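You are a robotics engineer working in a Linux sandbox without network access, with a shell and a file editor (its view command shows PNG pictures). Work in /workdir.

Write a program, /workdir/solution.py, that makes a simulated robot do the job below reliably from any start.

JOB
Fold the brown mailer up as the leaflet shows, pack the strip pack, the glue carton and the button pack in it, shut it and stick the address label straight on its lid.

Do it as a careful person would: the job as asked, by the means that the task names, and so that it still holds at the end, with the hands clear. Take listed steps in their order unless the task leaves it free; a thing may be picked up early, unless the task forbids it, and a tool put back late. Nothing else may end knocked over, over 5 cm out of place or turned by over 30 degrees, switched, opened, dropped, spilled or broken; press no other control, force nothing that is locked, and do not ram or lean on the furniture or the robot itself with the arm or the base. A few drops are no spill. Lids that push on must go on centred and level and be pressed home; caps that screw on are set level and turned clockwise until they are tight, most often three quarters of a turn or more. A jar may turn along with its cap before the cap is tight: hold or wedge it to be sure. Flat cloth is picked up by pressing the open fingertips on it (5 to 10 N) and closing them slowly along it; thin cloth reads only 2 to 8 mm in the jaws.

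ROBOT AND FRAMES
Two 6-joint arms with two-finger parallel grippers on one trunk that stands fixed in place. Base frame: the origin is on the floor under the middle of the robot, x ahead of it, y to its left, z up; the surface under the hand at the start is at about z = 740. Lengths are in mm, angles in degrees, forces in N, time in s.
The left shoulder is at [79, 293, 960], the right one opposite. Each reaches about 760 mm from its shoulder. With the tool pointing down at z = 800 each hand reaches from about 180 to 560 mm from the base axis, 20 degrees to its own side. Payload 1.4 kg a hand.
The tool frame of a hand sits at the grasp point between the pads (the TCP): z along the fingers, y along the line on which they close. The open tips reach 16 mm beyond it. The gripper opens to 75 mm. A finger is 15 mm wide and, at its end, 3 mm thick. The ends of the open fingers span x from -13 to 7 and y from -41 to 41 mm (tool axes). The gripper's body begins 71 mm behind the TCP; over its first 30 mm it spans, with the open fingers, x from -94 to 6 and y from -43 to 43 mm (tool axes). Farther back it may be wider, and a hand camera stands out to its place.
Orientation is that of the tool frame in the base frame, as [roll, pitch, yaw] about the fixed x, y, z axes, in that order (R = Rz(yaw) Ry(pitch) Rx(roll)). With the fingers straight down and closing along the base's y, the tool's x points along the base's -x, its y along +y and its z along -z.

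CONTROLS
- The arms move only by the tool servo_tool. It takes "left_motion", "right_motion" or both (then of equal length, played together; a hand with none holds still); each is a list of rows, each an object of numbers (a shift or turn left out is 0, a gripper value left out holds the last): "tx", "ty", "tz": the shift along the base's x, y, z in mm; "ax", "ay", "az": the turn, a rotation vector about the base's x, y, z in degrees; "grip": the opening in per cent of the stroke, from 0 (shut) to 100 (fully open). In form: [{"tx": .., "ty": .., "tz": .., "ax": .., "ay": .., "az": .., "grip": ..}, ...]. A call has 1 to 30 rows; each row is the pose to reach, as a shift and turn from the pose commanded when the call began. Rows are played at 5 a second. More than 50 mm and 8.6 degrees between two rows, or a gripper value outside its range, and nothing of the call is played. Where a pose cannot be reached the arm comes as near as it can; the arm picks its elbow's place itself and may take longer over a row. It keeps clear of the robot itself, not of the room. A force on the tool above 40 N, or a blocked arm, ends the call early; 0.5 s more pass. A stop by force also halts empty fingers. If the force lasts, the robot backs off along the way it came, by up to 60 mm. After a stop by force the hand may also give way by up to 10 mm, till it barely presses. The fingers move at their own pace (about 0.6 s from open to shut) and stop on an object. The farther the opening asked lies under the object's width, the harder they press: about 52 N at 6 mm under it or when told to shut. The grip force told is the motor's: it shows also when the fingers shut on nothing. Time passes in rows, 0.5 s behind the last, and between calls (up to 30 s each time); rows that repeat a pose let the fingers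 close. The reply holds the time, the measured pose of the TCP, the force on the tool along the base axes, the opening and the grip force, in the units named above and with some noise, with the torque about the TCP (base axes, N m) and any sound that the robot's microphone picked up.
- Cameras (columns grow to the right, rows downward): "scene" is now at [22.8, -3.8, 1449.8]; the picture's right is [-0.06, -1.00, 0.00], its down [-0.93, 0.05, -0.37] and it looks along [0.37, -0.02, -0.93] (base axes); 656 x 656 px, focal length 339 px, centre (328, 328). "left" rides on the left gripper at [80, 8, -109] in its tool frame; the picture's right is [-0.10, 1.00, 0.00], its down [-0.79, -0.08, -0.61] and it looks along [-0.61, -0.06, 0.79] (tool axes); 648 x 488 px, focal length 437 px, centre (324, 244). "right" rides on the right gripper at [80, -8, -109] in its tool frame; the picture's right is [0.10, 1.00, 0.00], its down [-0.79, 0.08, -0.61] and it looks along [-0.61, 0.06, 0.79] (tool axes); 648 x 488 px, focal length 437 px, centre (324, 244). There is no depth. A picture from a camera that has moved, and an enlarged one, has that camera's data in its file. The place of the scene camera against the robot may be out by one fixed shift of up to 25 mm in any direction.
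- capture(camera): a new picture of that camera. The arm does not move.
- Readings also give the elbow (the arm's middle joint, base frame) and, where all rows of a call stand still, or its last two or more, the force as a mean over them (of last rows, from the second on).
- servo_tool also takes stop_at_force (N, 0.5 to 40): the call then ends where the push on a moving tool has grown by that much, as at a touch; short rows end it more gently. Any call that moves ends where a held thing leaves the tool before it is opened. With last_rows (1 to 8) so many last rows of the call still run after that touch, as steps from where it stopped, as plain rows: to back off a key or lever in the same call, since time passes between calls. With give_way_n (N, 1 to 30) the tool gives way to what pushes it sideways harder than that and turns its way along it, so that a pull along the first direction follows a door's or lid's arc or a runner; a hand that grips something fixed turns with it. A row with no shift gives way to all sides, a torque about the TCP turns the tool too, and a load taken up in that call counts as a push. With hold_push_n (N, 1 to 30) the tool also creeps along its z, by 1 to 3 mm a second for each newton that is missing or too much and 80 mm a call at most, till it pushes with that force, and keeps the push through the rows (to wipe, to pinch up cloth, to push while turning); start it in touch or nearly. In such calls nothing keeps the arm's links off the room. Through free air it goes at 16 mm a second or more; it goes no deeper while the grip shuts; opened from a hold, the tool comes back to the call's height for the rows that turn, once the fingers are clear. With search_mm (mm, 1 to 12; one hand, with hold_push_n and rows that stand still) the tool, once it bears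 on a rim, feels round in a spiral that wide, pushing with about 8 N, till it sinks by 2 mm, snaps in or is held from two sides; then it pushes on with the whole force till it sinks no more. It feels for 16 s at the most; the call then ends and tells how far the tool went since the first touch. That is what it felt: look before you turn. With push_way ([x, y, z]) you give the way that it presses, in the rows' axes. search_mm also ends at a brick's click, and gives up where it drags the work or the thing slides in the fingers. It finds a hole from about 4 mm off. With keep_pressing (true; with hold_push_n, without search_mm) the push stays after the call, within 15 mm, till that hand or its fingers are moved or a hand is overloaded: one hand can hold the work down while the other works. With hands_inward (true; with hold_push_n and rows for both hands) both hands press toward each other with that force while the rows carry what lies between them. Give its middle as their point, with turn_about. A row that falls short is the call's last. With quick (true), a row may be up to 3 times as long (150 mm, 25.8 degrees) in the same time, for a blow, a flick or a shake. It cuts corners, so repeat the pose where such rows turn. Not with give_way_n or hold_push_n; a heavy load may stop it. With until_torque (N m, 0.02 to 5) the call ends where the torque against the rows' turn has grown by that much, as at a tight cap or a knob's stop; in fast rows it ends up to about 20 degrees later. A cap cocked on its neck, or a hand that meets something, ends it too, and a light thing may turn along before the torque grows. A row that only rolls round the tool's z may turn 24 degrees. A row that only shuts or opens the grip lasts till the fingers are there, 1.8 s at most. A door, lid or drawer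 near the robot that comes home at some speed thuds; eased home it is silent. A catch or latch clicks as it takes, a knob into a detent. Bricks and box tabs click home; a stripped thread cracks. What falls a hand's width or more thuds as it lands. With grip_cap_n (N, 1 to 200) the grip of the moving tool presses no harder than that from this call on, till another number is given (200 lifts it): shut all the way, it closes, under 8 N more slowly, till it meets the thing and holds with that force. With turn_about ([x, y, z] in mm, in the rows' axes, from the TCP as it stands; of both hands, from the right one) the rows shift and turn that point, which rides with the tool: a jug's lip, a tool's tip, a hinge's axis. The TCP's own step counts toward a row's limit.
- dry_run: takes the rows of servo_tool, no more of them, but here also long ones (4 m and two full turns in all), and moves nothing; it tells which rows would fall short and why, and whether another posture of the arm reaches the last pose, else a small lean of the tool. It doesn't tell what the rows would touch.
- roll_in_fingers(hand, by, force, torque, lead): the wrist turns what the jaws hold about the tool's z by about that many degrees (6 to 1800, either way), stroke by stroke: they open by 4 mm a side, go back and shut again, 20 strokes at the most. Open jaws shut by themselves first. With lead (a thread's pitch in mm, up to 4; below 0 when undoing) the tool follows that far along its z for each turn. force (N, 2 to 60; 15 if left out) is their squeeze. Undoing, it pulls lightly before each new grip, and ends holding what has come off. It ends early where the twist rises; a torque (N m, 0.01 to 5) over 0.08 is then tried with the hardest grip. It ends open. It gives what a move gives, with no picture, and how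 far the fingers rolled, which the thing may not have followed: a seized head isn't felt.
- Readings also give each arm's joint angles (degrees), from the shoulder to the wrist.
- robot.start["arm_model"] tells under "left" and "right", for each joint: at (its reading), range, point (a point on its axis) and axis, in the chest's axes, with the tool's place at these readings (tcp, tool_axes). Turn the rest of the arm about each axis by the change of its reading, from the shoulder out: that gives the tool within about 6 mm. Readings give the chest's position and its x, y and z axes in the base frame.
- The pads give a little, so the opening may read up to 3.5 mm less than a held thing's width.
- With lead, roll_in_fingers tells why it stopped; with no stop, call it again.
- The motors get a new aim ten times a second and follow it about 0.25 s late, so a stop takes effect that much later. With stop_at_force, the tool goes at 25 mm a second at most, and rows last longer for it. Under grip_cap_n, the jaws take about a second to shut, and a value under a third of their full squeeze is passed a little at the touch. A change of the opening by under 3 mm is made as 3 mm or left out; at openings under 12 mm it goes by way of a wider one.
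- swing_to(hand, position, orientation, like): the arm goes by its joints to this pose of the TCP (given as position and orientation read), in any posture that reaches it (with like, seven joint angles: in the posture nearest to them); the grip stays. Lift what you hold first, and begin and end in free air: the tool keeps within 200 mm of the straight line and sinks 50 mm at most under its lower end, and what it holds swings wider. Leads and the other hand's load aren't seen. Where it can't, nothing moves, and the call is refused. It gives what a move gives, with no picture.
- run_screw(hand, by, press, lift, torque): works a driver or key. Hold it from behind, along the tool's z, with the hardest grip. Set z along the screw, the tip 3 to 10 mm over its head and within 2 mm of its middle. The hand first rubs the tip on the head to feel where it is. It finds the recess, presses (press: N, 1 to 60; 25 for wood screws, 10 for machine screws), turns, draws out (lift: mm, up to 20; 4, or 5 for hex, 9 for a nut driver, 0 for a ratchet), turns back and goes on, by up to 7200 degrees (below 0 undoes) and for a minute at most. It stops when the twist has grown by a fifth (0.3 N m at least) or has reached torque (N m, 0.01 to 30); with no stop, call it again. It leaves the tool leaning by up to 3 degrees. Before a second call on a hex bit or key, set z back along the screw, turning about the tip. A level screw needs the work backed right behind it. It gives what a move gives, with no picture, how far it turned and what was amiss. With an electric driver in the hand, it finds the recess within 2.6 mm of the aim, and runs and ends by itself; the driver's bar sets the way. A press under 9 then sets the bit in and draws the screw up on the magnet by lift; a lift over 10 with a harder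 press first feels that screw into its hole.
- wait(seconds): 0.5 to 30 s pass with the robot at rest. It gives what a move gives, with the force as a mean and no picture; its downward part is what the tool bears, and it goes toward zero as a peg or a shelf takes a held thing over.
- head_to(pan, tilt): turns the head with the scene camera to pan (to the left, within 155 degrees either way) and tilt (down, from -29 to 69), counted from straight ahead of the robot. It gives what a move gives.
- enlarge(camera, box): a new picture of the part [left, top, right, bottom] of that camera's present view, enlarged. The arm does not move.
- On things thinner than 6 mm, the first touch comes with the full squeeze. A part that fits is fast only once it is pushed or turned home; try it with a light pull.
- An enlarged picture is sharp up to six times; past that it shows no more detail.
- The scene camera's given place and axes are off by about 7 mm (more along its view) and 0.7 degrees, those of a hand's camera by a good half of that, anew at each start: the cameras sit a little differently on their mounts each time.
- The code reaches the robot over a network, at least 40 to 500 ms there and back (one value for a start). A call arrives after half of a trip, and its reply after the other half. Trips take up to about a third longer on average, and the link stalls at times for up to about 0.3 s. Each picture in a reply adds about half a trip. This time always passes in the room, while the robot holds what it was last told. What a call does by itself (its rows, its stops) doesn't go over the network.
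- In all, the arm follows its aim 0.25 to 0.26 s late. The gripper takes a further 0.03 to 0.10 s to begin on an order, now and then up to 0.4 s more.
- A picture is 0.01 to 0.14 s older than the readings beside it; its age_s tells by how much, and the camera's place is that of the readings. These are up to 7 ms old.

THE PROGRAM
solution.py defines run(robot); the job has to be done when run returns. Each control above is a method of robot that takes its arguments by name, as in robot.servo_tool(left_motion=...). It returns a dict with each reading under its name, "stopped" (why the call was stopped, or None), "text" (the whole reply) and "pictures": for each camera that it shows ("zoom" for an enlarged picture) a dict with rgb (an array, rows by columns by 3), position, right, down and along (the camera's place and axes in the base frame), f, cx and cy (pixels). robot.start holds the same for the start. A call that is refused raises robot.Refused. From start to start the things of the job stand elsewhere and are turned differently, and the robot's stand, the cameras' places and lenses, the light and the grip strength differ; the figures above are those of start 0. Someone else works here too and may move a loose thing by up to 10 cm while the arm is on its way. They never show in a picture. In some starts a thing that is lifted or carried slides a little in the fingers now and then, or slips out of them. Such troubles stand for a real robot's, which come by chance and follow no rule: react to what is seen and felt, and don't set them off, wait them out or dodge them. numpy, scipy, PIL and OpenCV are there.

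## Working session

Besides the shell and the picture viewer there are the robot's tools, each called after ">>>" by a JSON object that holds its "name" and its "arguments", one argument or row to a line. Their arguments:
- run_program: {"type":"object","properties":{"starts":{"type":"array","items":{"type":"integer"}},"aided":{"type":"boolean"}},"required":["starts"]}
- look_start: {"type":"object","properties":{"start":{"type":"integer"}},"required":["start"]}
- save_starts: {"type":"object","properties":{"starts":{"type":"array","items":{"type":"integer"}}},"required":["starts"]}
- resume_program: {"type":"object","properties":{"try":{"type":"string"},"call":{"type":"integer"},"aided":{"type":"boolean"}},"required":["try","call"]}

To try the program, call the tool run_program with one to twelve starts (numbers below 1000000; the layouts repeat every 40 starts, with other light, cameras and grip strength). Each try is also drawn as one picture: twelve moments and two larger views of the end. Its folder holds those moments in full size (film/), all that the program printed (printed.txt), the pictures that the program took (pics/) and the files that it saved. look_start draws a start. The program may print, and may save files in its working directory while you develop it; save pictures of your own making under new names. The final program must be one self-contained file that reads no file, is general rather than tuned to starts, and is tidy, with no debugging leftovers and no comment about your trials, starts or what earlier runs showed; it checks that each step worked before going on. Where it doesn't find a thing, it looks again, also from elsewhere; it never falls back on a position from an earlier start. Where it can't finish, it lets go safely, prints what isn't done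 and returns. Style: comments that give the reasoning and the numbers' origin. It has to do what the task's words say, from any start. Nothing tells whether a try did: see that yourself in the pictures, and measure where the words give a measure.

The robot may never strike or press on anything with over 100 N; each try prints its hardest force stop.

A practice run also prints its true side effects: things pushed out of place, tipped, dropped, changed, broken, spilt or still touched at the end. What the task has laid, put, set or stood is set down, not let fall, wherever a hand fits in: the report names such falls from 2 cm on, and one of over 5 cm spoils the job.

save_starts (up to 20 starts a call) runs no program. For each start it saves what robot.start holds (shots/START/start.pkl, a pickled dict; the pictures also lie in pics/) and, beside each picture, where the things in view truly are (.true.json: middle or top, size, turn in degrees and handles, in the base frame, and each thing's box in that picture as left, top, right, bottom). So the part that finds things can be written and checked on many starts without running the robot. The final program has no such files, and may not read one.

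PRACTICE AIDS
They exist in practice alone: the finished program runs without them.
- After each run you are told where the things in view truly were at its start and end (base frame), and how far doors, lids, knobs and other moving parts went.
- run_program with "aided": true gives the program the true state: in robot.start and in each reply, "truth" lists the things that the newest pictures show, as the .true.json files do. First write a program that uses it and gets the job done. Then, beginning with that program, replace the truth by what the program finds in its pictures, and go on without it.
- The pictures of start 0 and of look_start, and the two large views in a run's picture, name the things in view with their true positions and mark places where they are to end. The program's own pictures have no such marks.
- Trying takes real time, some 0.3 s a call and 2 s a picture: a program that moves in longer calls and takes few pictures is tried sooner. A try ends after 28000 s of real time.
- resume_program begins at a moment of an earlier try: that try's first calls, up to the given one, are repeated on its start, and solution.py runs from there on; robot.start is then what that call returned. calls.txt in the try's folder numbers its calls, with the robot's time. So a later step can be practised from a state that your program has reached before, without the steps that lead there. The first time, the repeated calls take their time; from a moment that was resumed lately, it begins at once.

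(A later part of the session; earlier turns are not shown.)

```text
truly, parts that move: brown mailer right inner wall turns from 90 (shut) to 0 (open) degrees: 0 at the start, -0.1 to 107.4 on the way, 87.7 at the end; brown mailer right wall top turns from 90 (shut) to 0 (open) degrees: 0 at the start, -0.1 to 99.4 on the way, 91.7 at the end; brown mailer right front ear turns from 90 (shut) to 0 (open) degrees: -0 at the start, -0.8 to 163 on the way, 89.6 at the end; brown mailer right outer wall turns from 90 (shut) to 0 (open) degrees: 0 at the start, -2.1 to 90.3 on the way, 89.6 at the end; brown mailer right back ear turns from 90 (shut) to 0 (open) degrees: 0 at the start, -10.2 to 154.5 on the way, 89.6 at the end; brown mailer front wall turns from 90 (shut) to 0 (open) degrees: 0 at the start, 0 to 124.7 on the way, 89.5 at the end; brown mailer right lid wing turns from 90 (shut) to 0 (open) degrees: 0 at the start, 0 to 172 on the way, 99.3 at the end; brown mailer left back ear turns from 90 (shut) to 0 (open) degrees: 0 at the start, -23.1 to 152.6 on the way, 89.6 at the end
Laying the label on: an arm was stopped on its way
The mailer is folded, packed, shut and labelled.

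start 1032: the program ran to its end; ended at 1880 s after 733 calls; force stops 0; side effects: none; picture: runs/120_start1032/film.png
truly, at the start (base frame, mm): brown mailer middle [417.0, -38.0, 741.0], turned -59.0 degrees; strip pack middle [549.0, 326.0, 757.0], turned -98.0 degrees; brown mailer inside top [421.0, -36.0, 743.0], turned -59.0 degrees; glue carton middle [475.0, 337.0, 757.0], turned -98.0 degrees; button pack middle [400.0, 348.0, 757.0], turned -98.0 degrees; address label middle [443.0, -418.0, 815.0], turned -69.0 degrees; label feeder middle [474.0, -407.0, 777.0], turned -69.0 degrees; brown mailer right front ear middle [400.0, -207.0, 741.0], turned to -0.0 degrees (shut 90.0, open 0.0); order picking board middle [475.0, 337.0, 744.0], turned -98.0 degrees; brown mailer right inner wall middle [533.0, -230.0, 741.0], turned to 0.0 degrees (shut 90.0, open 0.0); brown mailer right wall top middle [512.0, -197.0, 741.0], turned to 0.0 degrees (shut 90.0, open 0.0); brown mailer right outer wall middle [492.0, -163.0, 741.0], turned to 0.0 degrees (shut 90.0, open 0.0); brown mailer left inner wall middle [302.0, 154.0, 741.0], turned to 0.0 degrees (shut 90.0, open 0.0); brown mailer front wall middle [329.0, -91.0, 741.0], turned to 0.0 degrees (shut 90.0, open 0.0)
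truly, at the end (base frame, mm): brown mailer middle [423.0, -2.0, 741.0], turned -69.0 degrees; button pack middle [423.0, -55.0, 751.0], turned -160.0 degrees; address label middle [419.0, -20.0, 814.0], turned -70.0 degrees; label feeder middle [474.0, -407.0, 777.0], turned -69.0 degrees; order picking board middle [476.0, 337.0, 744.0], turned -98.0 degrees; brown mailer left wall top middle [385.0, 96.0, 815.0], turned to 87.7 degrees (shut 90.0, open 0.0); brown mailer right wall top middle [461.0, -100.0, 814.0], turned to 93.0 degrees (shut 90.0, open 0.0); brown mailer left outer wall middle [383.0, 99.0, 778.0], turned to 89.6 degrees (shut 90.0, open 0.0); brown mailer left inner wall middle [386.0, 93.0, 779.0], turned to 91.8 degrees (shut 90.0, open 0.0); brown mailer left lid wing middle [390.0, 86.0, 785.0], turned to 97.7 degrees (shut 90.0, open 0.0); brown mailer right outer wall middle [462.0, -103.0, 778.0], turned to 89.6 degrees (shut 90.0, open 0.0); brown mailer left front ear middle [350.0, 83.0, 777.0], turned to 89.6 degrees (shut 90.0, open 0.0); brown mailer right inner wall middle [460.0, -96.0, 778.0], turned to 86.4 degrees (shut 90.0, open 0.0); brown mailer right lid wing middle [457.0, -87.0, 785.0], turned to 100.3 degrees (shut 90.0, open 0.0); brown mailer front wall middle [360.0, -26.0, 778.0], turned to 89.4 degrees (shut 90.0, open 0.0); brown mailer tuck flap middle [363.0, -25.0, 777.0], turned to 88.1 degrees (shut 90.0, open 0.0)
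truly, parts that move: brown mailer right front ear turns from 90 (shut) to 0 (open) degrees: -0 at the start, -1 to 167.1 on the way, 89.6 at the end; brown mailer right inner wall turns from 90 (shut) to 0 (open) degrees: 0 at the start, -0.9 to 109.7 on the way, 86.4 at the end; brown mailer right wall top turns from 90 (shut) to 0 (open) degrees: 0 at the start, -1.3 to 99.6 on the way, 93 at the end; brown mailer right outer wall turns from 90 (shut) to 0 (open) degrees: 0 at the start, -3.8 to 90.4 on the way, 89.6 at the end; brown mailer left inner wall turns from 90 (shut) to 0 (open) degrees: 0 at the start, -0.6 to 111.8 on the way, 91.8 at the end; brown mailer front wall turns from 90 (shut) to 0 (open) degrees: 0 at the start, 0 to 111.2 on the way, 89.4 at the end; brown mailer left lid wing turns from 90 (shut) to 0 (open) degrees: 0 at the start, -14.5 to 172 on the way, 97.7 at the end; brown mailer left back ear turns from 90 (shut) to 0 (open) degrees: 0 at the start, -19.4 to 152.2 on the way, 89.6 at the end
Packing the button pack: the button pack is not between the fingers
The mailer is folded, packed, shut and labelled.
```

```bash
cd /workdir; ls; ls runs/120_start1023 runs/120_start1030; cat runs/120_start1023/printed.txt; echo ----; cat runs/120_start1030/printed.txt; echo ----; cat runs/120_start1025/printed.txt; echo ---; cat runs/120_start1028/printed.txt
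```

```text
an1.py
an3.py
an4.py
an5.py
an6.py
cal.py
chk.py
dev
devbuild.py
dry.py
dry1.py
e1.py
e2.py
e3.py
e4.py
e5.py
ed.py
ends112.png
f1012.png
f1012b.png
f1014.png
film.py
fin.py
final.py
final_a.py
final_v1.py
final_v2.py
fit0.py
fit1.py
fit2.py
fr.py
fr2.py
geo.py
hc.py
holdopt.py
hp.py
hq.py
hr.py
lay.py
lint.py
lk.py
meas.py
mk.sh
mont.py
off.py
over.py
packs.pkl
packs112.png
pics
pipe.py
pk.py
plan.py
q1.png
q3.png
rect.py
rp.py
runs
scan.py
shots
side.py
smoke.out
smoke.py
smoke2.py
smoke3.py
smoke4.py
solution.py
sp.py
src
src_108
src_109
src_112
start0
t1.py
t10.py
t11.py
t12.py
t13.py
t14.py
t15.py
t16.py
t17.py
t18.py
t19.py
t2.py
t20.py
t21.py
t22.py
t23.py
t24.py
t25.py
t3.py
t30.py
t31.py
t32.py
t33.py
t34.py
t35.py
t36.py
t37.py
t38.py
t39.py
t4.py
t40.py
t41.py
t42.py
t43.py
t44.py
t45.py
t46.py
t5.py
t6.py
t7.py
t8.py
t9.py
tb.py
tl.py
tools_list.py
v
world.py
worlds.pkl
runs/120_start1023:
calls.txt
film
film.png
pics
printed.txt
solution.py

runs/120_start1030:
calls.txt
film
film.png
pics
printed.txt
solution.py
Folding back: an arm was stopped on its way
Folding back: an arm was stopped on its way
Folding back: an arm was stopped on its way
Rolling a side wall: the side wall has not risen
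Rolling a side wall: the side wall has not risen
Rolling a side wall: the side wall has not risen
Rolling a side wall: the side wall has not risen
Stopped: Rolling a side wall did not work. Not done: folding the mailer up, packing it, shutting it, sticking the label on.
----
Rolling a side wall: the side wall has not risen
Rolling a side wall: the side wall has not risen
Rolling a side wall: the side wall has not risen
Rolling a side wall: the side wall has not risen
Stopped: Rolling a side wall did not work. Not done: folding the mailer up, packing it, shutting it, sticking the label on.
----
Rolling a side wall: the side wall has not risen
Looking at the mailer: the mailer is not to be made out
Stopped: the mailer is not to be made out. Not done: folding the mailer up, packing it, shutting it, sticking the label on.
---
Folding ('back ear', 1): the mailer is not to be made out
Looking at the mailer: the mailer is not to be made out
Stopped: the mailer is not to be made out. Not done: folding the mailer up, packing it, shutting it, sticking the label on.
```

```bash
cd /workdir; cat src/e_fold.py 2>/dev/null || cat e_fold.py
```

```text
# ---------------------------------------------------------------- folding

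FRONT_GRIPS = [(55, 42), (45, 15)]      # v and sideways lean of a hand that pinches the front wall


def pad(point, fingers, camera, gap, push):
    """Tool pose with the end of that finger at `point` whose inner face looks along `push`."""
    across = tool((0, 0, 0), fingers, camera)[:3, 1]
    return tool(point, fingers, camera, (2, -np.sign(across @ push) * gap / 2, TIP))


def ramp(x, *knots):
    """Piecewise linear in x through the (x, y) knots."""
    return np.interp(x, *zip(*knots))


def between_rows(table, count):
    """From each row of the table to the next in so many steps."""
    return np.vstack([np.linspace(a, b, count + 1)[1:] for a, b in zip(table, table[1:])])


class Folder(Watcher):

    def on_box(self, side, pose):
        return self.box @ mirrored(side, pose)

    def stroke(self, side, poses, gap=None, force=(0, 0, 0)):
        """Follow poses and forces that are written for the left hand in the mailer's frame."""
        force = np.array(force) * [1, side, 1] @ self.box[:3, :3].T
        self.follow(side, [self.on_box(side, pose) for pose in poses], gap, force)

    def lag(self, side):
        """How the fingertips trail, as written for the left hand in the mailer's frame."""
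        return self.trailing(side) @ self.box[:3, :3] * (1, side, 1)

    def push(self, side, poses, ways, loads, most, gap=None):
        """A stroke against a crease. The arm is so soft that a newton holds it back by up to 8 mm,
        so the expected loads along `ways` are corrected by the lag every few rows."""
        ways, loads = np.array(ways, float), np.full(len(ways), loads, float)
        for part in chunks(len(poses), 4):
            self.stroke(side, [poses[k] for k in part], np.broadcast_to(gap, len(ways))[part],
                        loads[part, None] * ways[part])
            way = ways[part[-1]]
            give = self.arms[side].give(self.box[:3, :3] @ (way * (1, side, 1)))
            loads = np.clip(loads + 0.8 * self.lag(side) @ way / give, 0, most); tell(self,'load %.1f'%loads[part[-1]],side)

    def slide(self, side, goal, step=5, gap=None, force=(0, 0, 0)):
        force = np.array(force) * [1, side, 1] @ self.box[:3, :3].T
        self.line(side, self.on_box(side, goal), step, gap, force)

    def reach(self, side, goal, gap):
        self.travel(side, self.on_box(side, goal), gap)

    def hold(self, side, u, v, fingers, camera=TO_ROBOT, force=20, above=25, height=CARD):
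        """Press the mailer on the table with the fingertips."""
        spot = tool((u, v, height), fingers, camera)
        self.reach(side, raised(spot, above), 0)
        self.slide(side, spot, 8)
        self.bear_down(side, force)
        self.angles['tilt'] = 0

    def hold_floor(self, side):
        self.hold(side, -25, 40, lean(15, 16), TO_ROBOT, 18, above=70); tell(self,'hold',side)

    def let_go(self, side, height=70):
        self.stay(side, rows=1)
        self.line(side, raised(self.pose(side), height), 14)

    def crease_back(self, s, sideways, held, edge=26):
        """No finger gets under the flat lid. So the back wall is held down and the blank's front
        edge is rubbed up with a pad: the crease keeps some 15 degrees, and the lid stands off."""
        radius, gap = FLOOR_U + 139, 60

        def at(a, out=0):
            point = (FLOOR_U - radius * cos(a) - out, edge, radius * sin(a))
            return pad(point, lean(sideways, ramp(a, (0, 8), (42, -17), (52, -16))), OUTWARD, gap, (1, 0, 0))

        def force(a, push, lift):
            return push * np.array([cos(a), -(edge + held) / 245, -sin(a)]) + lift * np.array([sin(a), 0, cos(a)])

        # The pad grips the edge only within 22 degrees, so the holder stands nearly in line.
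        self.hold(-s, 116, held, lean(40, 0), TO_ROBOT, 15); tell(self,'hold',-s)
        self.reach(s, raised(at(0, 8), 25), gap)
        self.slide(s, raised(at(0, 6), 8), 6)
        # A fingertip jams when it is pushed far over the table, and hops when it comes free. So it
        # is set down close to the edge, and kept down until it is there.
        self.line(s, self.settle(s) @ self.on_box(s, raised(at(0, 6), -1)), 4); tell(self,'down',s)
        for down in (3.5, 2.5, 1.5):
            self.stroke(s, [at(0)] * 6, force=[force(0, push, -down) for push in (3, 6, 8, 10, 10, 8)]); tell(self,'push',s)
            if self.lag(s)[0] < 1:
                break
        rows = [(0, 8, -2), (0, 10, -1)] + [(a, 10.5, min(a / 8, 1.8)) for a in span(2, 52, 2.8)]
        rows += [(a, ramp(a, (35, 3), (50, 7)), 0) for a in span(48, 20, 5)]
        self.stroke(s, [at(row[0]) for row in rows], force=[force(*row) for row in rows]); tell(self,'up',s)
        self.slide(s, at(20, 15), 8); tell(self,'off')
        self.slide(s, raised(at(20, 15), 30), 10)
        self.let_go(-s)
        self.angles.update(back=12, tilt=12)

    def fork(self, back, how, front=0, drop=0, gap=60):
        """The open hand with one finger under the wing; it rolls with the lid. `how` gives the
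        fingertip's u, and the fingers' twist toward the tuck flap with the lid low and upright."""
        slope = ramp(back + front, (13, 25), (50, 15), (90, 5), (125, 0), (153, -15))
        t = ramp(back + front, (20, how[1]), (90, how[2]))
        fingers = (sin(t) * cos(slope), -cos(t) * cos(slope), -sin(slope))
        return (crease('front', -front) @ crease('back', back) @ crease('lid', self.angles.get('lid', 0))
                @ pad((how[0], 112, -drop), fingers, TO_ROBOT, gap, (0, 0, 1)))

    def fork_in(self, s, how):
        back = self.angles['back']
        under = self.fork(back, how, drop=min(138 * sin(back) - 4, 25))
        beside = frame(-70 * under[:3, 2] * (1, 1, 0)) @ under
        self.reach(s, raised(beside, 40), 60)
        self.slide(s, beside, 10)
        self.slide(s, under, 8); tell(self,'under',s)

    def crease_front(self, s, how, held):
        """The same for the front wall: it is held down while the blank is lifted by a wing."""
        back = self.angles['back']
        self.hold(-s, -88, held, lean(10, 3), (-0.3, 1, 0), 20, above=75); tell(self,'hold',-s)
        self.fork_in(s, how)
        arc = span(0, 72, 3)
        # The back crease gives by some 12 degrees under the load.
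        self.stroke(s, [self.fork(back + min(a, 12), how, a) for a in arc], force=[(-sin(a), 0, cos(a)) for a in arc]); tell(self,'tip',s)
        self.stroke(s, [self.fork(back + max(a - 48, 0) / 2, how, a, max(0, 38 - a)) for a in span(72, 24, 4)]); tell(self,'down',s)
        # The lid sinks on to the finger as the holder leaves.
        self.slide(s, backed(self.fork(back, how, 24, 14), 70), 12); tell(self,'out',s)
        self.let_go(-s, 110); tell(self,'free',s)
        self.angles.update(front=22, tilt=back)

    def lift_lid(self, s, how, held):
        """The floor is held down, and the lid is lifted by its wing to just past the upright."""
        self.hold(-s, -35, held[0], lean(10, held[1]), (-0.3, 1, 0), 20, above=75); tell(self,'hold',-s)
        self.fork_in(s, how)
        arc = span(self.angles['back'], 98, 4)
        self.stroke(s, [self.fork(a, how) for a in arc], force=[(-1.5 * sin(a), 0, 1.5 * cos(a)) for a in arc]); tell(self,'up',s)
        self.angles['back'] = 98

    def raise_lid(self, s, how, held):
        self.lift_lid(s, how, held)
        self.stroke(s, [self.fork(a, how, drop=ramp(a, (46, 14), (60, 0))) for a in span(92, 46, 6)])
        self.angles['back'] = 48
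        self.slide(s, backed(self.fork(46, how, drop=14), 70), 12); tell(self,'out',s)
        self.let_go(-s)

    def overfold_back(self, s, how, held):
        """Card springs back by four tenths, and less after it has been held bent for a while. So the
        wing is pinched and laid over until, at 150 degrees, the ears' roots meet the side panels.
        Past the upright the hand needs no help: its push keeps the box on the table."""
        self.lift_lid(s, how, held)
        gaps = [48, 36, 24, 12, 0, 0]
        self.stroke(s, [self.fork(98, how, gap=max(gap, CARD)) for gap in gaps], gaps); tell(self,'pinched %.1f'%self.gap(s),s)
        self.let_go(-s)
        self.expect(self.gap(s) > 1, 'the wing is not between the fingers')
        self.park(-s)
        arc = span(98, 154, 3)
        self.stroke(s, [self.fork(a, how, gap=CARD) for a in arc],
                    force=[(0, 0, -ramp(a, (98, 3), (150, 5))) for a in arc]); tell(self,'over',s)
        self.pause(20); tell(self,'held',s)
        self.stroke(s, [self.fork(a, how, gap=CARD) for a in span(150, 94, 4)], force=(0, 0, -1)); tell(self,'back',s)
        self.angles['back'] = 86
        self.stay(s, gap=50, rows=3)
        self.slide(s, backed(self.fork(88, how, drop=25, gap=50), 70), 12); tell(self,'out',s)

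    def fold_front(self, s, held, v):
        """The wall's edge rides on a pad until the wall is steeper than the finger; from there
        the fingertip pushes on its face."""
        def at(a, out=0):
            forward = ramp(a, (50, 8), (110, 20))
            down = max(a, 90 - forward)
            edge = carry(crease('front', a), (-139, v, 0))
            point = edge + min(17, edge[2] - 3) * np.array([cos(down), 0, -sin(down)]) - (out, 0, 0)
            return pad(point, lean(ramp(a, (30, 10), (110, 38)), forward), OUTWARD, gap(a), (1, 0, 0))

        def gap(a):
            return ramp(a, (30, 55), (60, 30))

        def way(a):
            """The force for one newton across the wall; friction cannot lift steeply."""
            aim = max(a + 5, 62)
            return np.array([sin(aim), -0.3 * sin(aim), cos(aim)]) / cos(aim - a)

        first = self.angles['front']
        self.hold(-s, *held, lean(26, 10), (0.1, 1, 0), 19, above=75); tell(self,'hold',-s)
        self.reach(s, raised(at(first, 14), 30), gap(first))
        self.slide(s, at(first, 14), 6)
        self.stroke(s, [at(first)] * 2, force=[1.2 * way(first), 2.4 * way(first)]); tell(self,'push',s)
        arc = np.r_[span(first, 126, 4), [126] * 3]
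        # The crease springs for some 40 degrees; then it gives at 0.29 N m.
        loads = np.clip((arc - first) / 42, 0.5, 1) * ramp(arc, (60, 4), (80, 5.6))
        self.push(s, [at(a) for a in arc], [way(a) for a in arc], loads, 9, [gap(a) for a in arc])
        self.pause(10); tell(self,'held',s)
        self.stroke(s, [at(a) for a in span(120, 62, 6)]); tell(self,'back',s)
        self.angles['front'] = 72
        self.line(s, raised(self.pose(s), 45))
        self.let_go(-s); tell(self,'free')

    def fold_ear(self, s, wall):
        name, end = (wall + ' ear', LEFT), 1 if wall == 'back' else -1
        self.hold_floor(-s)
        standing = crease(wall, self.angles[wall])

        def way(e):
            return (standing @ crease(name, e))[:3, 2]

        def behind(e, out=0):
            point = carry(standing @ crease(name, e), (end * (FLOOR_U + 28), 150, -5 - out))
            if wall == 'back':
                fingers = lean(ramp(e, (0, 45), (90, 30), (150, 12)), ramp(e, (20, 10), (90, 24), (150, 38)))
                camera = (-1, -ramp(e, (0, 0.2), (70, 1.2), (140, 3)), 0)
            else:
                fingers = lean(ramp(e, (0, 5), (90, 18)), 12)
                camera = (-1, -ramp(e, (0, 2.6), (90, 2), (150, 1.2)), 0)
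            return tool(point, fingers, camera)

        first = self.angles.get((name[0], s), 0) - 4
        self.reach(s, backed(behind(first, 22 if wall == 'back' else 14), 60), 0); tell(self,'before',s)
        self.slide(s, behind(first, 22 if wall == 'back' else 14), 10); tell(self,'behind %d'%first,s)
        self.slide(s, behind(first), 10)
        arc = np.r_[span(first, 162, 8), [162] * 3]
        self.push(s, [behind(e) for e in arc], [way(e) for e in arc], 0.8, 3.5)
        self.stroke(s, [behind(e) for e in span(150, 66, 10)]); tell(self,'back',s)
        self.angles[name[0], s] = 85
        self.slide(s, backed(behind(66, 5), 70), 14); tell(self,'out',s)
        self.let_go(-s)

    def straighten_back(self, s):
        """A wall that leans out lifts its ears into the way of the roll. The front wall is held
        upright; the back wall is pushed there, and the crease's friction keeps it so."""
        def behind(a, out=0):
            return tool(carry(crease('back', a), (FLOOR_U + 150, 142, -8 - out)), lean(52, 24), TO_ROBOT)

        first = self.angles['back'] - 5
        self.reach(s, backed(behind(first, 15), 45), 0); tell(self,'before',s)
        self.slide(s, behind(first, 15), 13)
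        arc = np.r_[span(first, 98, 4), [98] * 2]
        self.push(s, [behind(a) for a in arc], [crease('back', a)[:3, 2] for a in arc], 0.8, 2)
        self.slide(s, behind(80, 8), 8); tell(self,'back',s)
        self.slide(s, backed(behind(80, 12), 55), 14); tell(self,'out',s)
        self.angles['back'] = 88

    def front_grip(self, angle, v, sideways):
        return crease('front', angle) @ tool((-FLOOR_U - 45, v, CARD / 2), (cos(sideways), -sin(sideways), 0), OUTWARD)

    def take_front(self, s, how):
        """Pinch the front wall and set it upright."""
        grip = self.front_grip(self.angles['front'], *how)
        self.reach(s, raised(backed(grip, 20), 35), 52)
        self.slide(s, grip, 12)
        self.squeeze(s, 200); tell(self,'gripped %.1f'%self.gap(s),s)
        self.expect(1 < self.gap(s) < 4.5, 'the front wall is not between the fingers')
        self.slide(s, self.front_grip(89, *how), force=(0, 0, -3))
        self.angles['front'] = 88

    def hold_front(self, s, how):
        self.take_front(s, how)
        self.bear_down(s, 16)
        self.go_by_holder()

    def go_by_holder(self):
        """The front wall goes where the hand that pinches it truly is."""
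        meant, actual = (carry(inv(self.box) @ pose, (2, 0, TIP + 45))
                         for pose in (self.pose(self.holder[0]), self.actual(self.holder[0])))
        self.box = self.box @ frame(((actual - meant)[0], 0, 0))

    def push_ears(self, s):
        """An ear that stands out would catch on the rising side wall: both are pushed in."""
        def at(v):
            return tool((0, v, 40), lean(48, 6), OUTWARD)

        self.reach(s, raised(at(142), 50), 62)
        self.slide(s, at(142), 12)
        self.slide(s, at(90), 9, force=(0, -1.2, 0)); tell(self,'ears',s)
        self.slide(s, at(130), 12)
        self.slide(s, raised(at(140), 50), 14); tell(self,'off',s)
        self.angles.update({('front ear', s): 87, ('back ear', s): 87})

    def raise_side(self, s, how, forward):
        """The other hand tips the box back, so that a finger gets under the side's three panels.
        They are raised until the walls stop them. A push across their end then breaks the first
        crease of the narrow top, which must give before the second or the tabs miss their slots."""
        side, top = ('outer', LEFT), ('top', LEFT)

        def gap(a):
            return ramp(a, (100, 40), (150, 56))

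        def at(a):
            outer, steep = min(a, 90), min(a + 30, 85)
            edge = carry(crease(side, outer) @ crease(top, a - outer), (-42, 258, 0))
            # The nearer to the top's two creases the push, the more surely the first one gives.
            depth = ramp(a, (30, 21), (60, 28), (90, 42))
            point = edge - depth * np.array([0, cos(max(a, steep)), sin(max(a, steep))])
            return pad(point, lean(90 - steep, ramp(a, (12, forward), (70, 22))), TO_ROBOT, gap(a), (0, -1, 0))

        def tipped(a):
            return crease('back', -a) @ self.front_grip(89 - 0.6 * a, *how)

        # A fingertip that touched the table on its way in would jam there.
        under = raised(at(12), -3)
        self.stay(-s)
        self.angles['tilt'] = 21
        self.stroke(-s, [tipped(a) for a in span(3, 21, 3)]); tell(self,'tipped',-s)
        self.settle(-s); tell(self,'settled',-s)
        self.reach(s, frame((0, 36, 35)) @ under, gap(12))
        self.slide(s, frame((0, 36, 0)) @ under, 10); tell(self,'beside',s)
        self.slide(s, under, 8); tell(self,'under',s)
        self.stroke(-s, [tipped(a) for a in span(18, 0, 3)], force=(0, 0, -3))
        self.bear_down(-s, 16); tell(self,'down',-s)
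        self.go_by_holder()
        self.angles['tilt'] = 0
        for arc, load, most in ((span(12, 92, 5), 1.0, 3), (span(97, 157, 5), 3.8, 5.2)):
            self.push(s, [at(a) for a in arc], [(0, -sin(a), cos(a)) for a in arc], load, most, [gap(a) for a in arc])
        eased = crease(side, -50) @ at(122)
        self.stroke(s, [blend(at(157), eased, share) for share in np.linspace(0, 1, 10)], gap(122)); tell(self,'eased',s)
        self.slide(s, backed(eased, 62), 14); tell(self,'off',s)
        self.angles.update({('outer', s): 38, ('top', s): 32})

    def astride(self, v, z, gap, forward=38, sideways=0):
        """The hand over a side wall, its inner fingertip at v and z."""
        return pad((ramp(forward, (22, -5), (38, 18)), v, z), lean(sideways, forward), TO_ROBOT, gap, (0, 1, 0))

    def roll(self, s):
        """The inner finger takes the inner wall round and down, keeping well away from its end;
        then the jaws close on both walls low down, which draws the tabs over the floor."""
        # v and z of the inner fingertip, gap, forward and sideways lean, force along v and z
        way = np.array([(195, 84, 30, 22, 20, 0, 0), (160, 92, 55, 22, 20, -1, 0),
                        (122, 102, 75, 22, 15, -2, 0), (92, 106, 75, 22, 5, -2, -1.5),
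                        (70, 97, 75, 22, 0, -2, -3), (60, 77, 75, 22, 0, -1.2, -3.5),
                        (62, 56, 75, 24, 0, 0, -3.5), (72, 38, 68, 30, 0, 1, -3.5),
                        (78, 21, 50, 36, 0, 0.5, -3), (86, 15, 30, 38, 0, 0.3, -2), (98, 14, 14, 38, 0, 0, -1.5)])
        if self.angles['top', s] + self.angles.get(('inner', s), 0) > 65:
            # Left bent by an earlier try, it needs the outer finger to set the outer wall up first.
            way = np.vstack([[(138, 102, 75, 22, 40, 0, 0), (116, 91, 75, 22, 40, 0, 0), (92, 94, 75, 22, 40, -1, 0),
                              (72, 98, 75, 22, 40, -2.5, 0), (54, 97, 75, 22, 40, -3, 0),
                              (48, 68, 66, 22, 16, -2.5, -1), (58, 52, 56, 24, 0, -1, -3)], way[7:]])
        self.reach(s, raised(self.astride(*way[0, :5]), 50), way[0, 2])
        self.slide(s, self.astride(*way[0, :5]), 10); tell(self,'beside',s)
        rows, self.rolled = between_rows(way, 4), s
        # The rest at the end of each call lets the soft arm catch up.
        for part in np.array_split(rows, 5):
            self.stroke(s, [self.astride(*row[:5]) for row in part], part[:, 2],
                        np.c_[0 * part[:, 0], part[:, 5:]]); tell(self,'v%d z%d'%tuple(part[-1,:2]),s)

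    def seat(self, s):
        """The tabs are over their slots when the jaws read 8.9 to 9.8 mm, but the pads' friction holds
        them up. So the palm presses on the wall's ridge, and the jaws open while it does."""
        for grip in (24, 200, 15, 35):
            if s not in self.locked:
                self.stay(s, rows=1)
                self.squeeze(s, grip, 5); tell(self,'gap %.1f %.0fN'%(self.gap(s),self.reading[self.arms[s].name+'_grasp_force']),s)
                self.stay(s, gap=[0] * 4 + [14] * 4, force=[(0, 0, -min(8 * row, 25)) for row in range(1, 9)], rows=8); tell(self,'pressed',s)
        self.stay(s, rows=1)
        # An inner wall that has not locked springs back and could hook the finger.
        gap = 30 if s in self.locked else 75
        self.stay(s, gap=gap, rows=3); tell(self,'open',s)
        self.slide(s, raised(self.astride(105 - gap / 2, 14, gap), 80), 10); tell(self,'out',s)
        self.angles.update({('outer', s): 90, ('top', s): 81, ('inner', s): 99})

    def fold_side(self, s, how, forward):
        self.hold_front(-s, how)
        if self.angles.get(('outer', s), 0) < 22:
            self.push_ears(s)
            self.raise_side(s, how, forward)
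            self.look(('outer', s), ('top', s), ('inner', s))
            self.expect(self.angles['outer', s] > 22, 'the side wall has not risen')
        if not self.locked:
            self.straighten_back(s)
        self.roll(s)
        # A front wall that is held too far in would wedge the inner wall.
        self.leave_wall(-s)
        self.seat(s)

    def press_wall(self, s):
        """Until both sides are locked, front and back wall lean out, and their ears keep the sides'
        ridges a millimetre or two high."""
        astride = self.astride(94, 14, 22)
        self.reach(s, raised(astride, 80), 22)
        self.slide(s, astride, 10); tell(self,'astride',s)
        self.stay(s, force=[(0, 0, -min(8 * row, 25)) for row in range(1, 13)], rows=12); tell(self,'home',s)
        self.stay(s, rows=1)
        self.slide(s, raised(astride, 80), 10); tell(self,'out',s)

    def take_wall(self, s, how):
        forward, u = how
        grip = tool((u, 105, 45), lean(0, forward), TO_ROBOT)
        self.reach(s, raised(backed(grip, 20), 35), 34)
        self.slide(s, grip, 12)
        self.squeeze(s, 200); tell(self,'gripped %.1f'%self.gap(s),s)
        self.expect(6 < self.gap(s) < 12, 'the side wall is not between the fingers')

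    def leave_wall(self, s):
        self.stay(s, rows=1)
        self.stay(s, gap=34, rows=2)
        self.line(s, raised(backed(self.pose(s), 20), 35), 14)

    def lid_frame(self, angle=None):
        angle = self.angles.get('lid', 0) if angle is None else angle
        return crease('back', self.angles['back']) @ crease('lid', angle)

    def fold_tuck(self, s, how, slant):
        """The flap is pinched and turned to the front. It is left springy, for its push on the
        front wall is what keeps the lid shut."""
        def pinch(angle, lid):
            grip = tool((303, 52, CARD / 2), (-sin(slant), -cos(slant), 0), (-1, 0, 0))
            return self.lid_frame(lid) @ crease('tuck', angle - lid) @ grip

        self.hold_front(-s, how)
        lid = self.angles.get('lid', 0)
        now = lid + self.angles.get('tuck', 0)
        # The wrist cannot point straight down so high up: the hand comes already tilted.
        first = max(now, 15)
        start = frame(pinch(now, lid)[:3, 3], pinch(first, lid)[:3, :3])
        self.reach(s, backed(start, 60), 50)
        self.settle(s)
        self.slide(s, start, 12)
        self.stroke(s, [blend(start, pinch(first, lid), k / 5) for k in range(1, 6)], [40, 28, 16, 0, 0])
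        self.squeeze(s, 200, 2); tell(self,'pinched %.1f'%self.gap(s),s)
        self.expect(self.gap(s) > 1, 'the tuck flap is not between the fingers')
        # The lid is held back, or its own crease would give instead.
        for part in np.array_split(span(first, 84, 5)[1:], 2):
            self.stroke(s, [pinch(a, ramp(a, (first, lid), (84, -7))) for a in part], force=(2.5, 0, 0)); tell(self,'t%d'%part[-1],s)
        self.stroke(s, [pinch(a, 0) for a in span(78, 46, 7)]); tell(self,'eased',s)
        self.angles.update(lid=0, tuck=46)
        self.stay(s, gap=36, rows=2)
        self.slide(s, backed(pinch(46, 0), 60), 14); tell(self,'off',s)
        self.leave_wall(-s)

    def fold_wing(self, s, how, slant):
        lid = self.lid_frame()
        self.hold_front(-s, how)

        def at(v, ahead, gap):
            return lid @ pad((203, v, CARD + ahead), (-sin(slant), -cos(slant), 0), (-1, 0, 0), gap, (0, 0, -1))

        def swung(e):
            return at(97.6 + 50 * cos(e) + 3 * sin(e), 50 * sin(e) - ramp(e, (0, 8), (90, 0)), gap(e))

        def gap(e):
            return ramp(e, (20, 10), (85, 75), (120, 70), (135, 48))

        self.reach(s, backed(at(148, -22, 10), 55), 10)
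        self.slide(s, at(148, -22, 10), 12); tell(self,'behind',s)
        arc = span(0, 135, 7)
        ways = [lid[:3, :3] @ (0, -sin(e), cos(e)) for e in arc]
        self.push(s, [swung(e) for e in arc], ways, 1.5, 5, [gap(e) for e in arc])
        gaps = [40, 31, 22, 14, 6]
        self.stroke(s, [at(v, g - 6, g) for v, g in zip((64, 62, 61, 60, 60), gaps)], gaps[:-1] + [0], (0, -1.5, 0))
        self.squeeze(s, 200); tell(self,'gap %.1f'%self.gap(s),s)
        self.stay(s, rows=10)
        # Let go at once, the wing would swing open too far; so the finger gives way slowly.
        rows = between_rows([(60, 3, 7), (62, 20, 34), (68, 42, 60), (82, 54, 72), (105, 54, 72)], 4)
        self.stroke(s, [at(*row) for row in rows], rows[:, 2]); tell(self,'opened',s)
        self.angles['wing', s] = 95
        self.slide(s, backed(at(110, 54, 72), 40), 14); tell(self,'off',s)
        self.leave_wall(-s)

    def lean_on_wall(self, s, forward):
        """Hold the box down by a side wall's ridge, from outside the way of lid and wings. The
        fingers' edge lies aslant, for along the ridge it would wedge itself into a crease."""
        spot = tool((-5, 101, LID_TOP), lean(42, forward), (-1, -0.8, 0))
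        self.reach(s, raised(backed(spot, 25), 25), 0)
        self.slide(s, raised(spot, 14), 8)
        self.settle(s)
        self.line(s, raised(self.pose(s), self.box[2, 3] + spot[2, 3] - self.actual(s)[2, 3] - 3), 5); tell(self,'on wall',s)
        self.bear_down(s, 20); tell(self,'hold',s)
        self.expect(carry(self.actual(s), (0, 0, TIP))[2] > self.box[2, 3] + 60,
                    'the fingers have missed the side wall')

    def shut(self, s, forward, v, sideways):
        """The flap's end passes inside the front wall only when it is bent by over 105 degrees.
        A fingertip that pushes it toward the lid's hinge bends both creases. Then the jaws take the
        corner of lid and flap and carry it in, and the other fingertip presses the lid down."""
        def on_lid(lid):
            return carry(self.lid_frame(lid), (LID_END - 42, v, 0))

        def clamp(lid, tuck, out=42, wider=0):
            front = carry(self.lid_frame(lid) @ crease('tuck', tuck), (LID_END + out, v, 0))
            across = on_lid(lid) - front
            pitch = max(np.degrees(np.arctan2(across[2], across[0])), ramp(lid + tuck, (45, 24), (130, 8)))
            gap = min(norm(across) + wider, 75)
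            return pad(front, lean(sideways, pitch), OUTWARD, gap, (1, 0, 0)), gap

        def pressing(lid):
            return pad(on_lid(lid), lean(sideways, 12), OUTWARD, 75, (-1, 0, 0))

        def toward_hinge(lid, force):
            return force * np.array([sin(lid), 0, -cos(lid)])

        self.lean_on_wall(-s, forward)
        # The fingertip slips by some 10 mm while the flap is still steep.
        way = np.linspace((self.angles.get('lid', 0), self.angles['tuck'], 52, 10), (42, 110, 42, 10), 19)
        way = np.vstack([way, [way[-1]] * 3])
        pose, gap = clamp(*way[0])
        self.reach(s, raised(pose, 35), gap)
        self.slide(s, raised(pose, 15), 8)
        offset = (inv(self.box) @ self.settle(s) @ self.box)[:3, 3] * (1, s, 1)
        self.slide(s, frame(offset) @ pose, 6); tell(self,'touch',s)
        for rows in way[1:].reshape(-1, 3, 4):
            poses, gaps = zip(*[clamp(*row) for row in rows])
            self.stroke(s, [frame(offset) @ pose for pose in poses], gaps,
                        [toward_hinge(lid, ramp(tuck - way[0, 1], (0, 1), (30, 4))) for lid, tuck, *_ in rows])
            lag = self.lag(s) - offset
            self.expect(norm(lag) < 15, 'the lid does not come down')
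            offset = np.clip(offset + 0.6 * lag, -20, 20); tell(self,'%d %d lag %s off %s'%(*rows[-1,:2],lag,offset))
        self.squeeze(s, 8, 7); tell(self,'clamped %.1f %.1f'%(self.gap(s),self.reading[self.arms[s].name+'_grasp_force']),s)
        for arc in np.array_split(span(45, 68, 3), 3):
            self.stroke(s, [frame(offset / 2) @ clamp(lid, 112)[0] for lid in arc],
                        force=[toward_hinge(lid, 3.5) for lid in arc]); tell(self,'lid %d gap %.1f'%(arc[-1],self.gap(s)),s)
        self.stroke(s, [blend(clamp(68, 112)[0], pressing(70), k / 5) for k in range(1, 6)],
                    np.linspace(self.gap(s), 75, 6)[1:], [(push, 0, -3) for push in (2.5, 1.5, 0.5, 0, 0)]); tell(self,'opened',s)
        self.stay(-s, rows=1)
        self.line(-s, raised(backed(self.pose(-s), 40), 20), 12); tell(self,'alone',s)
        self.stroke(s, [pressing(a) for a in span(73, 90, 3)], force=(0, 0, -4)); tell(self,'down',s)
        self.stay(s, force=(0, 0, -10), rows=4); tell(self,'pressed',s)
        self.let_go(s, 100); tell(self,'off',s)
        self.angles.update(lid=90, tuck=88)
```

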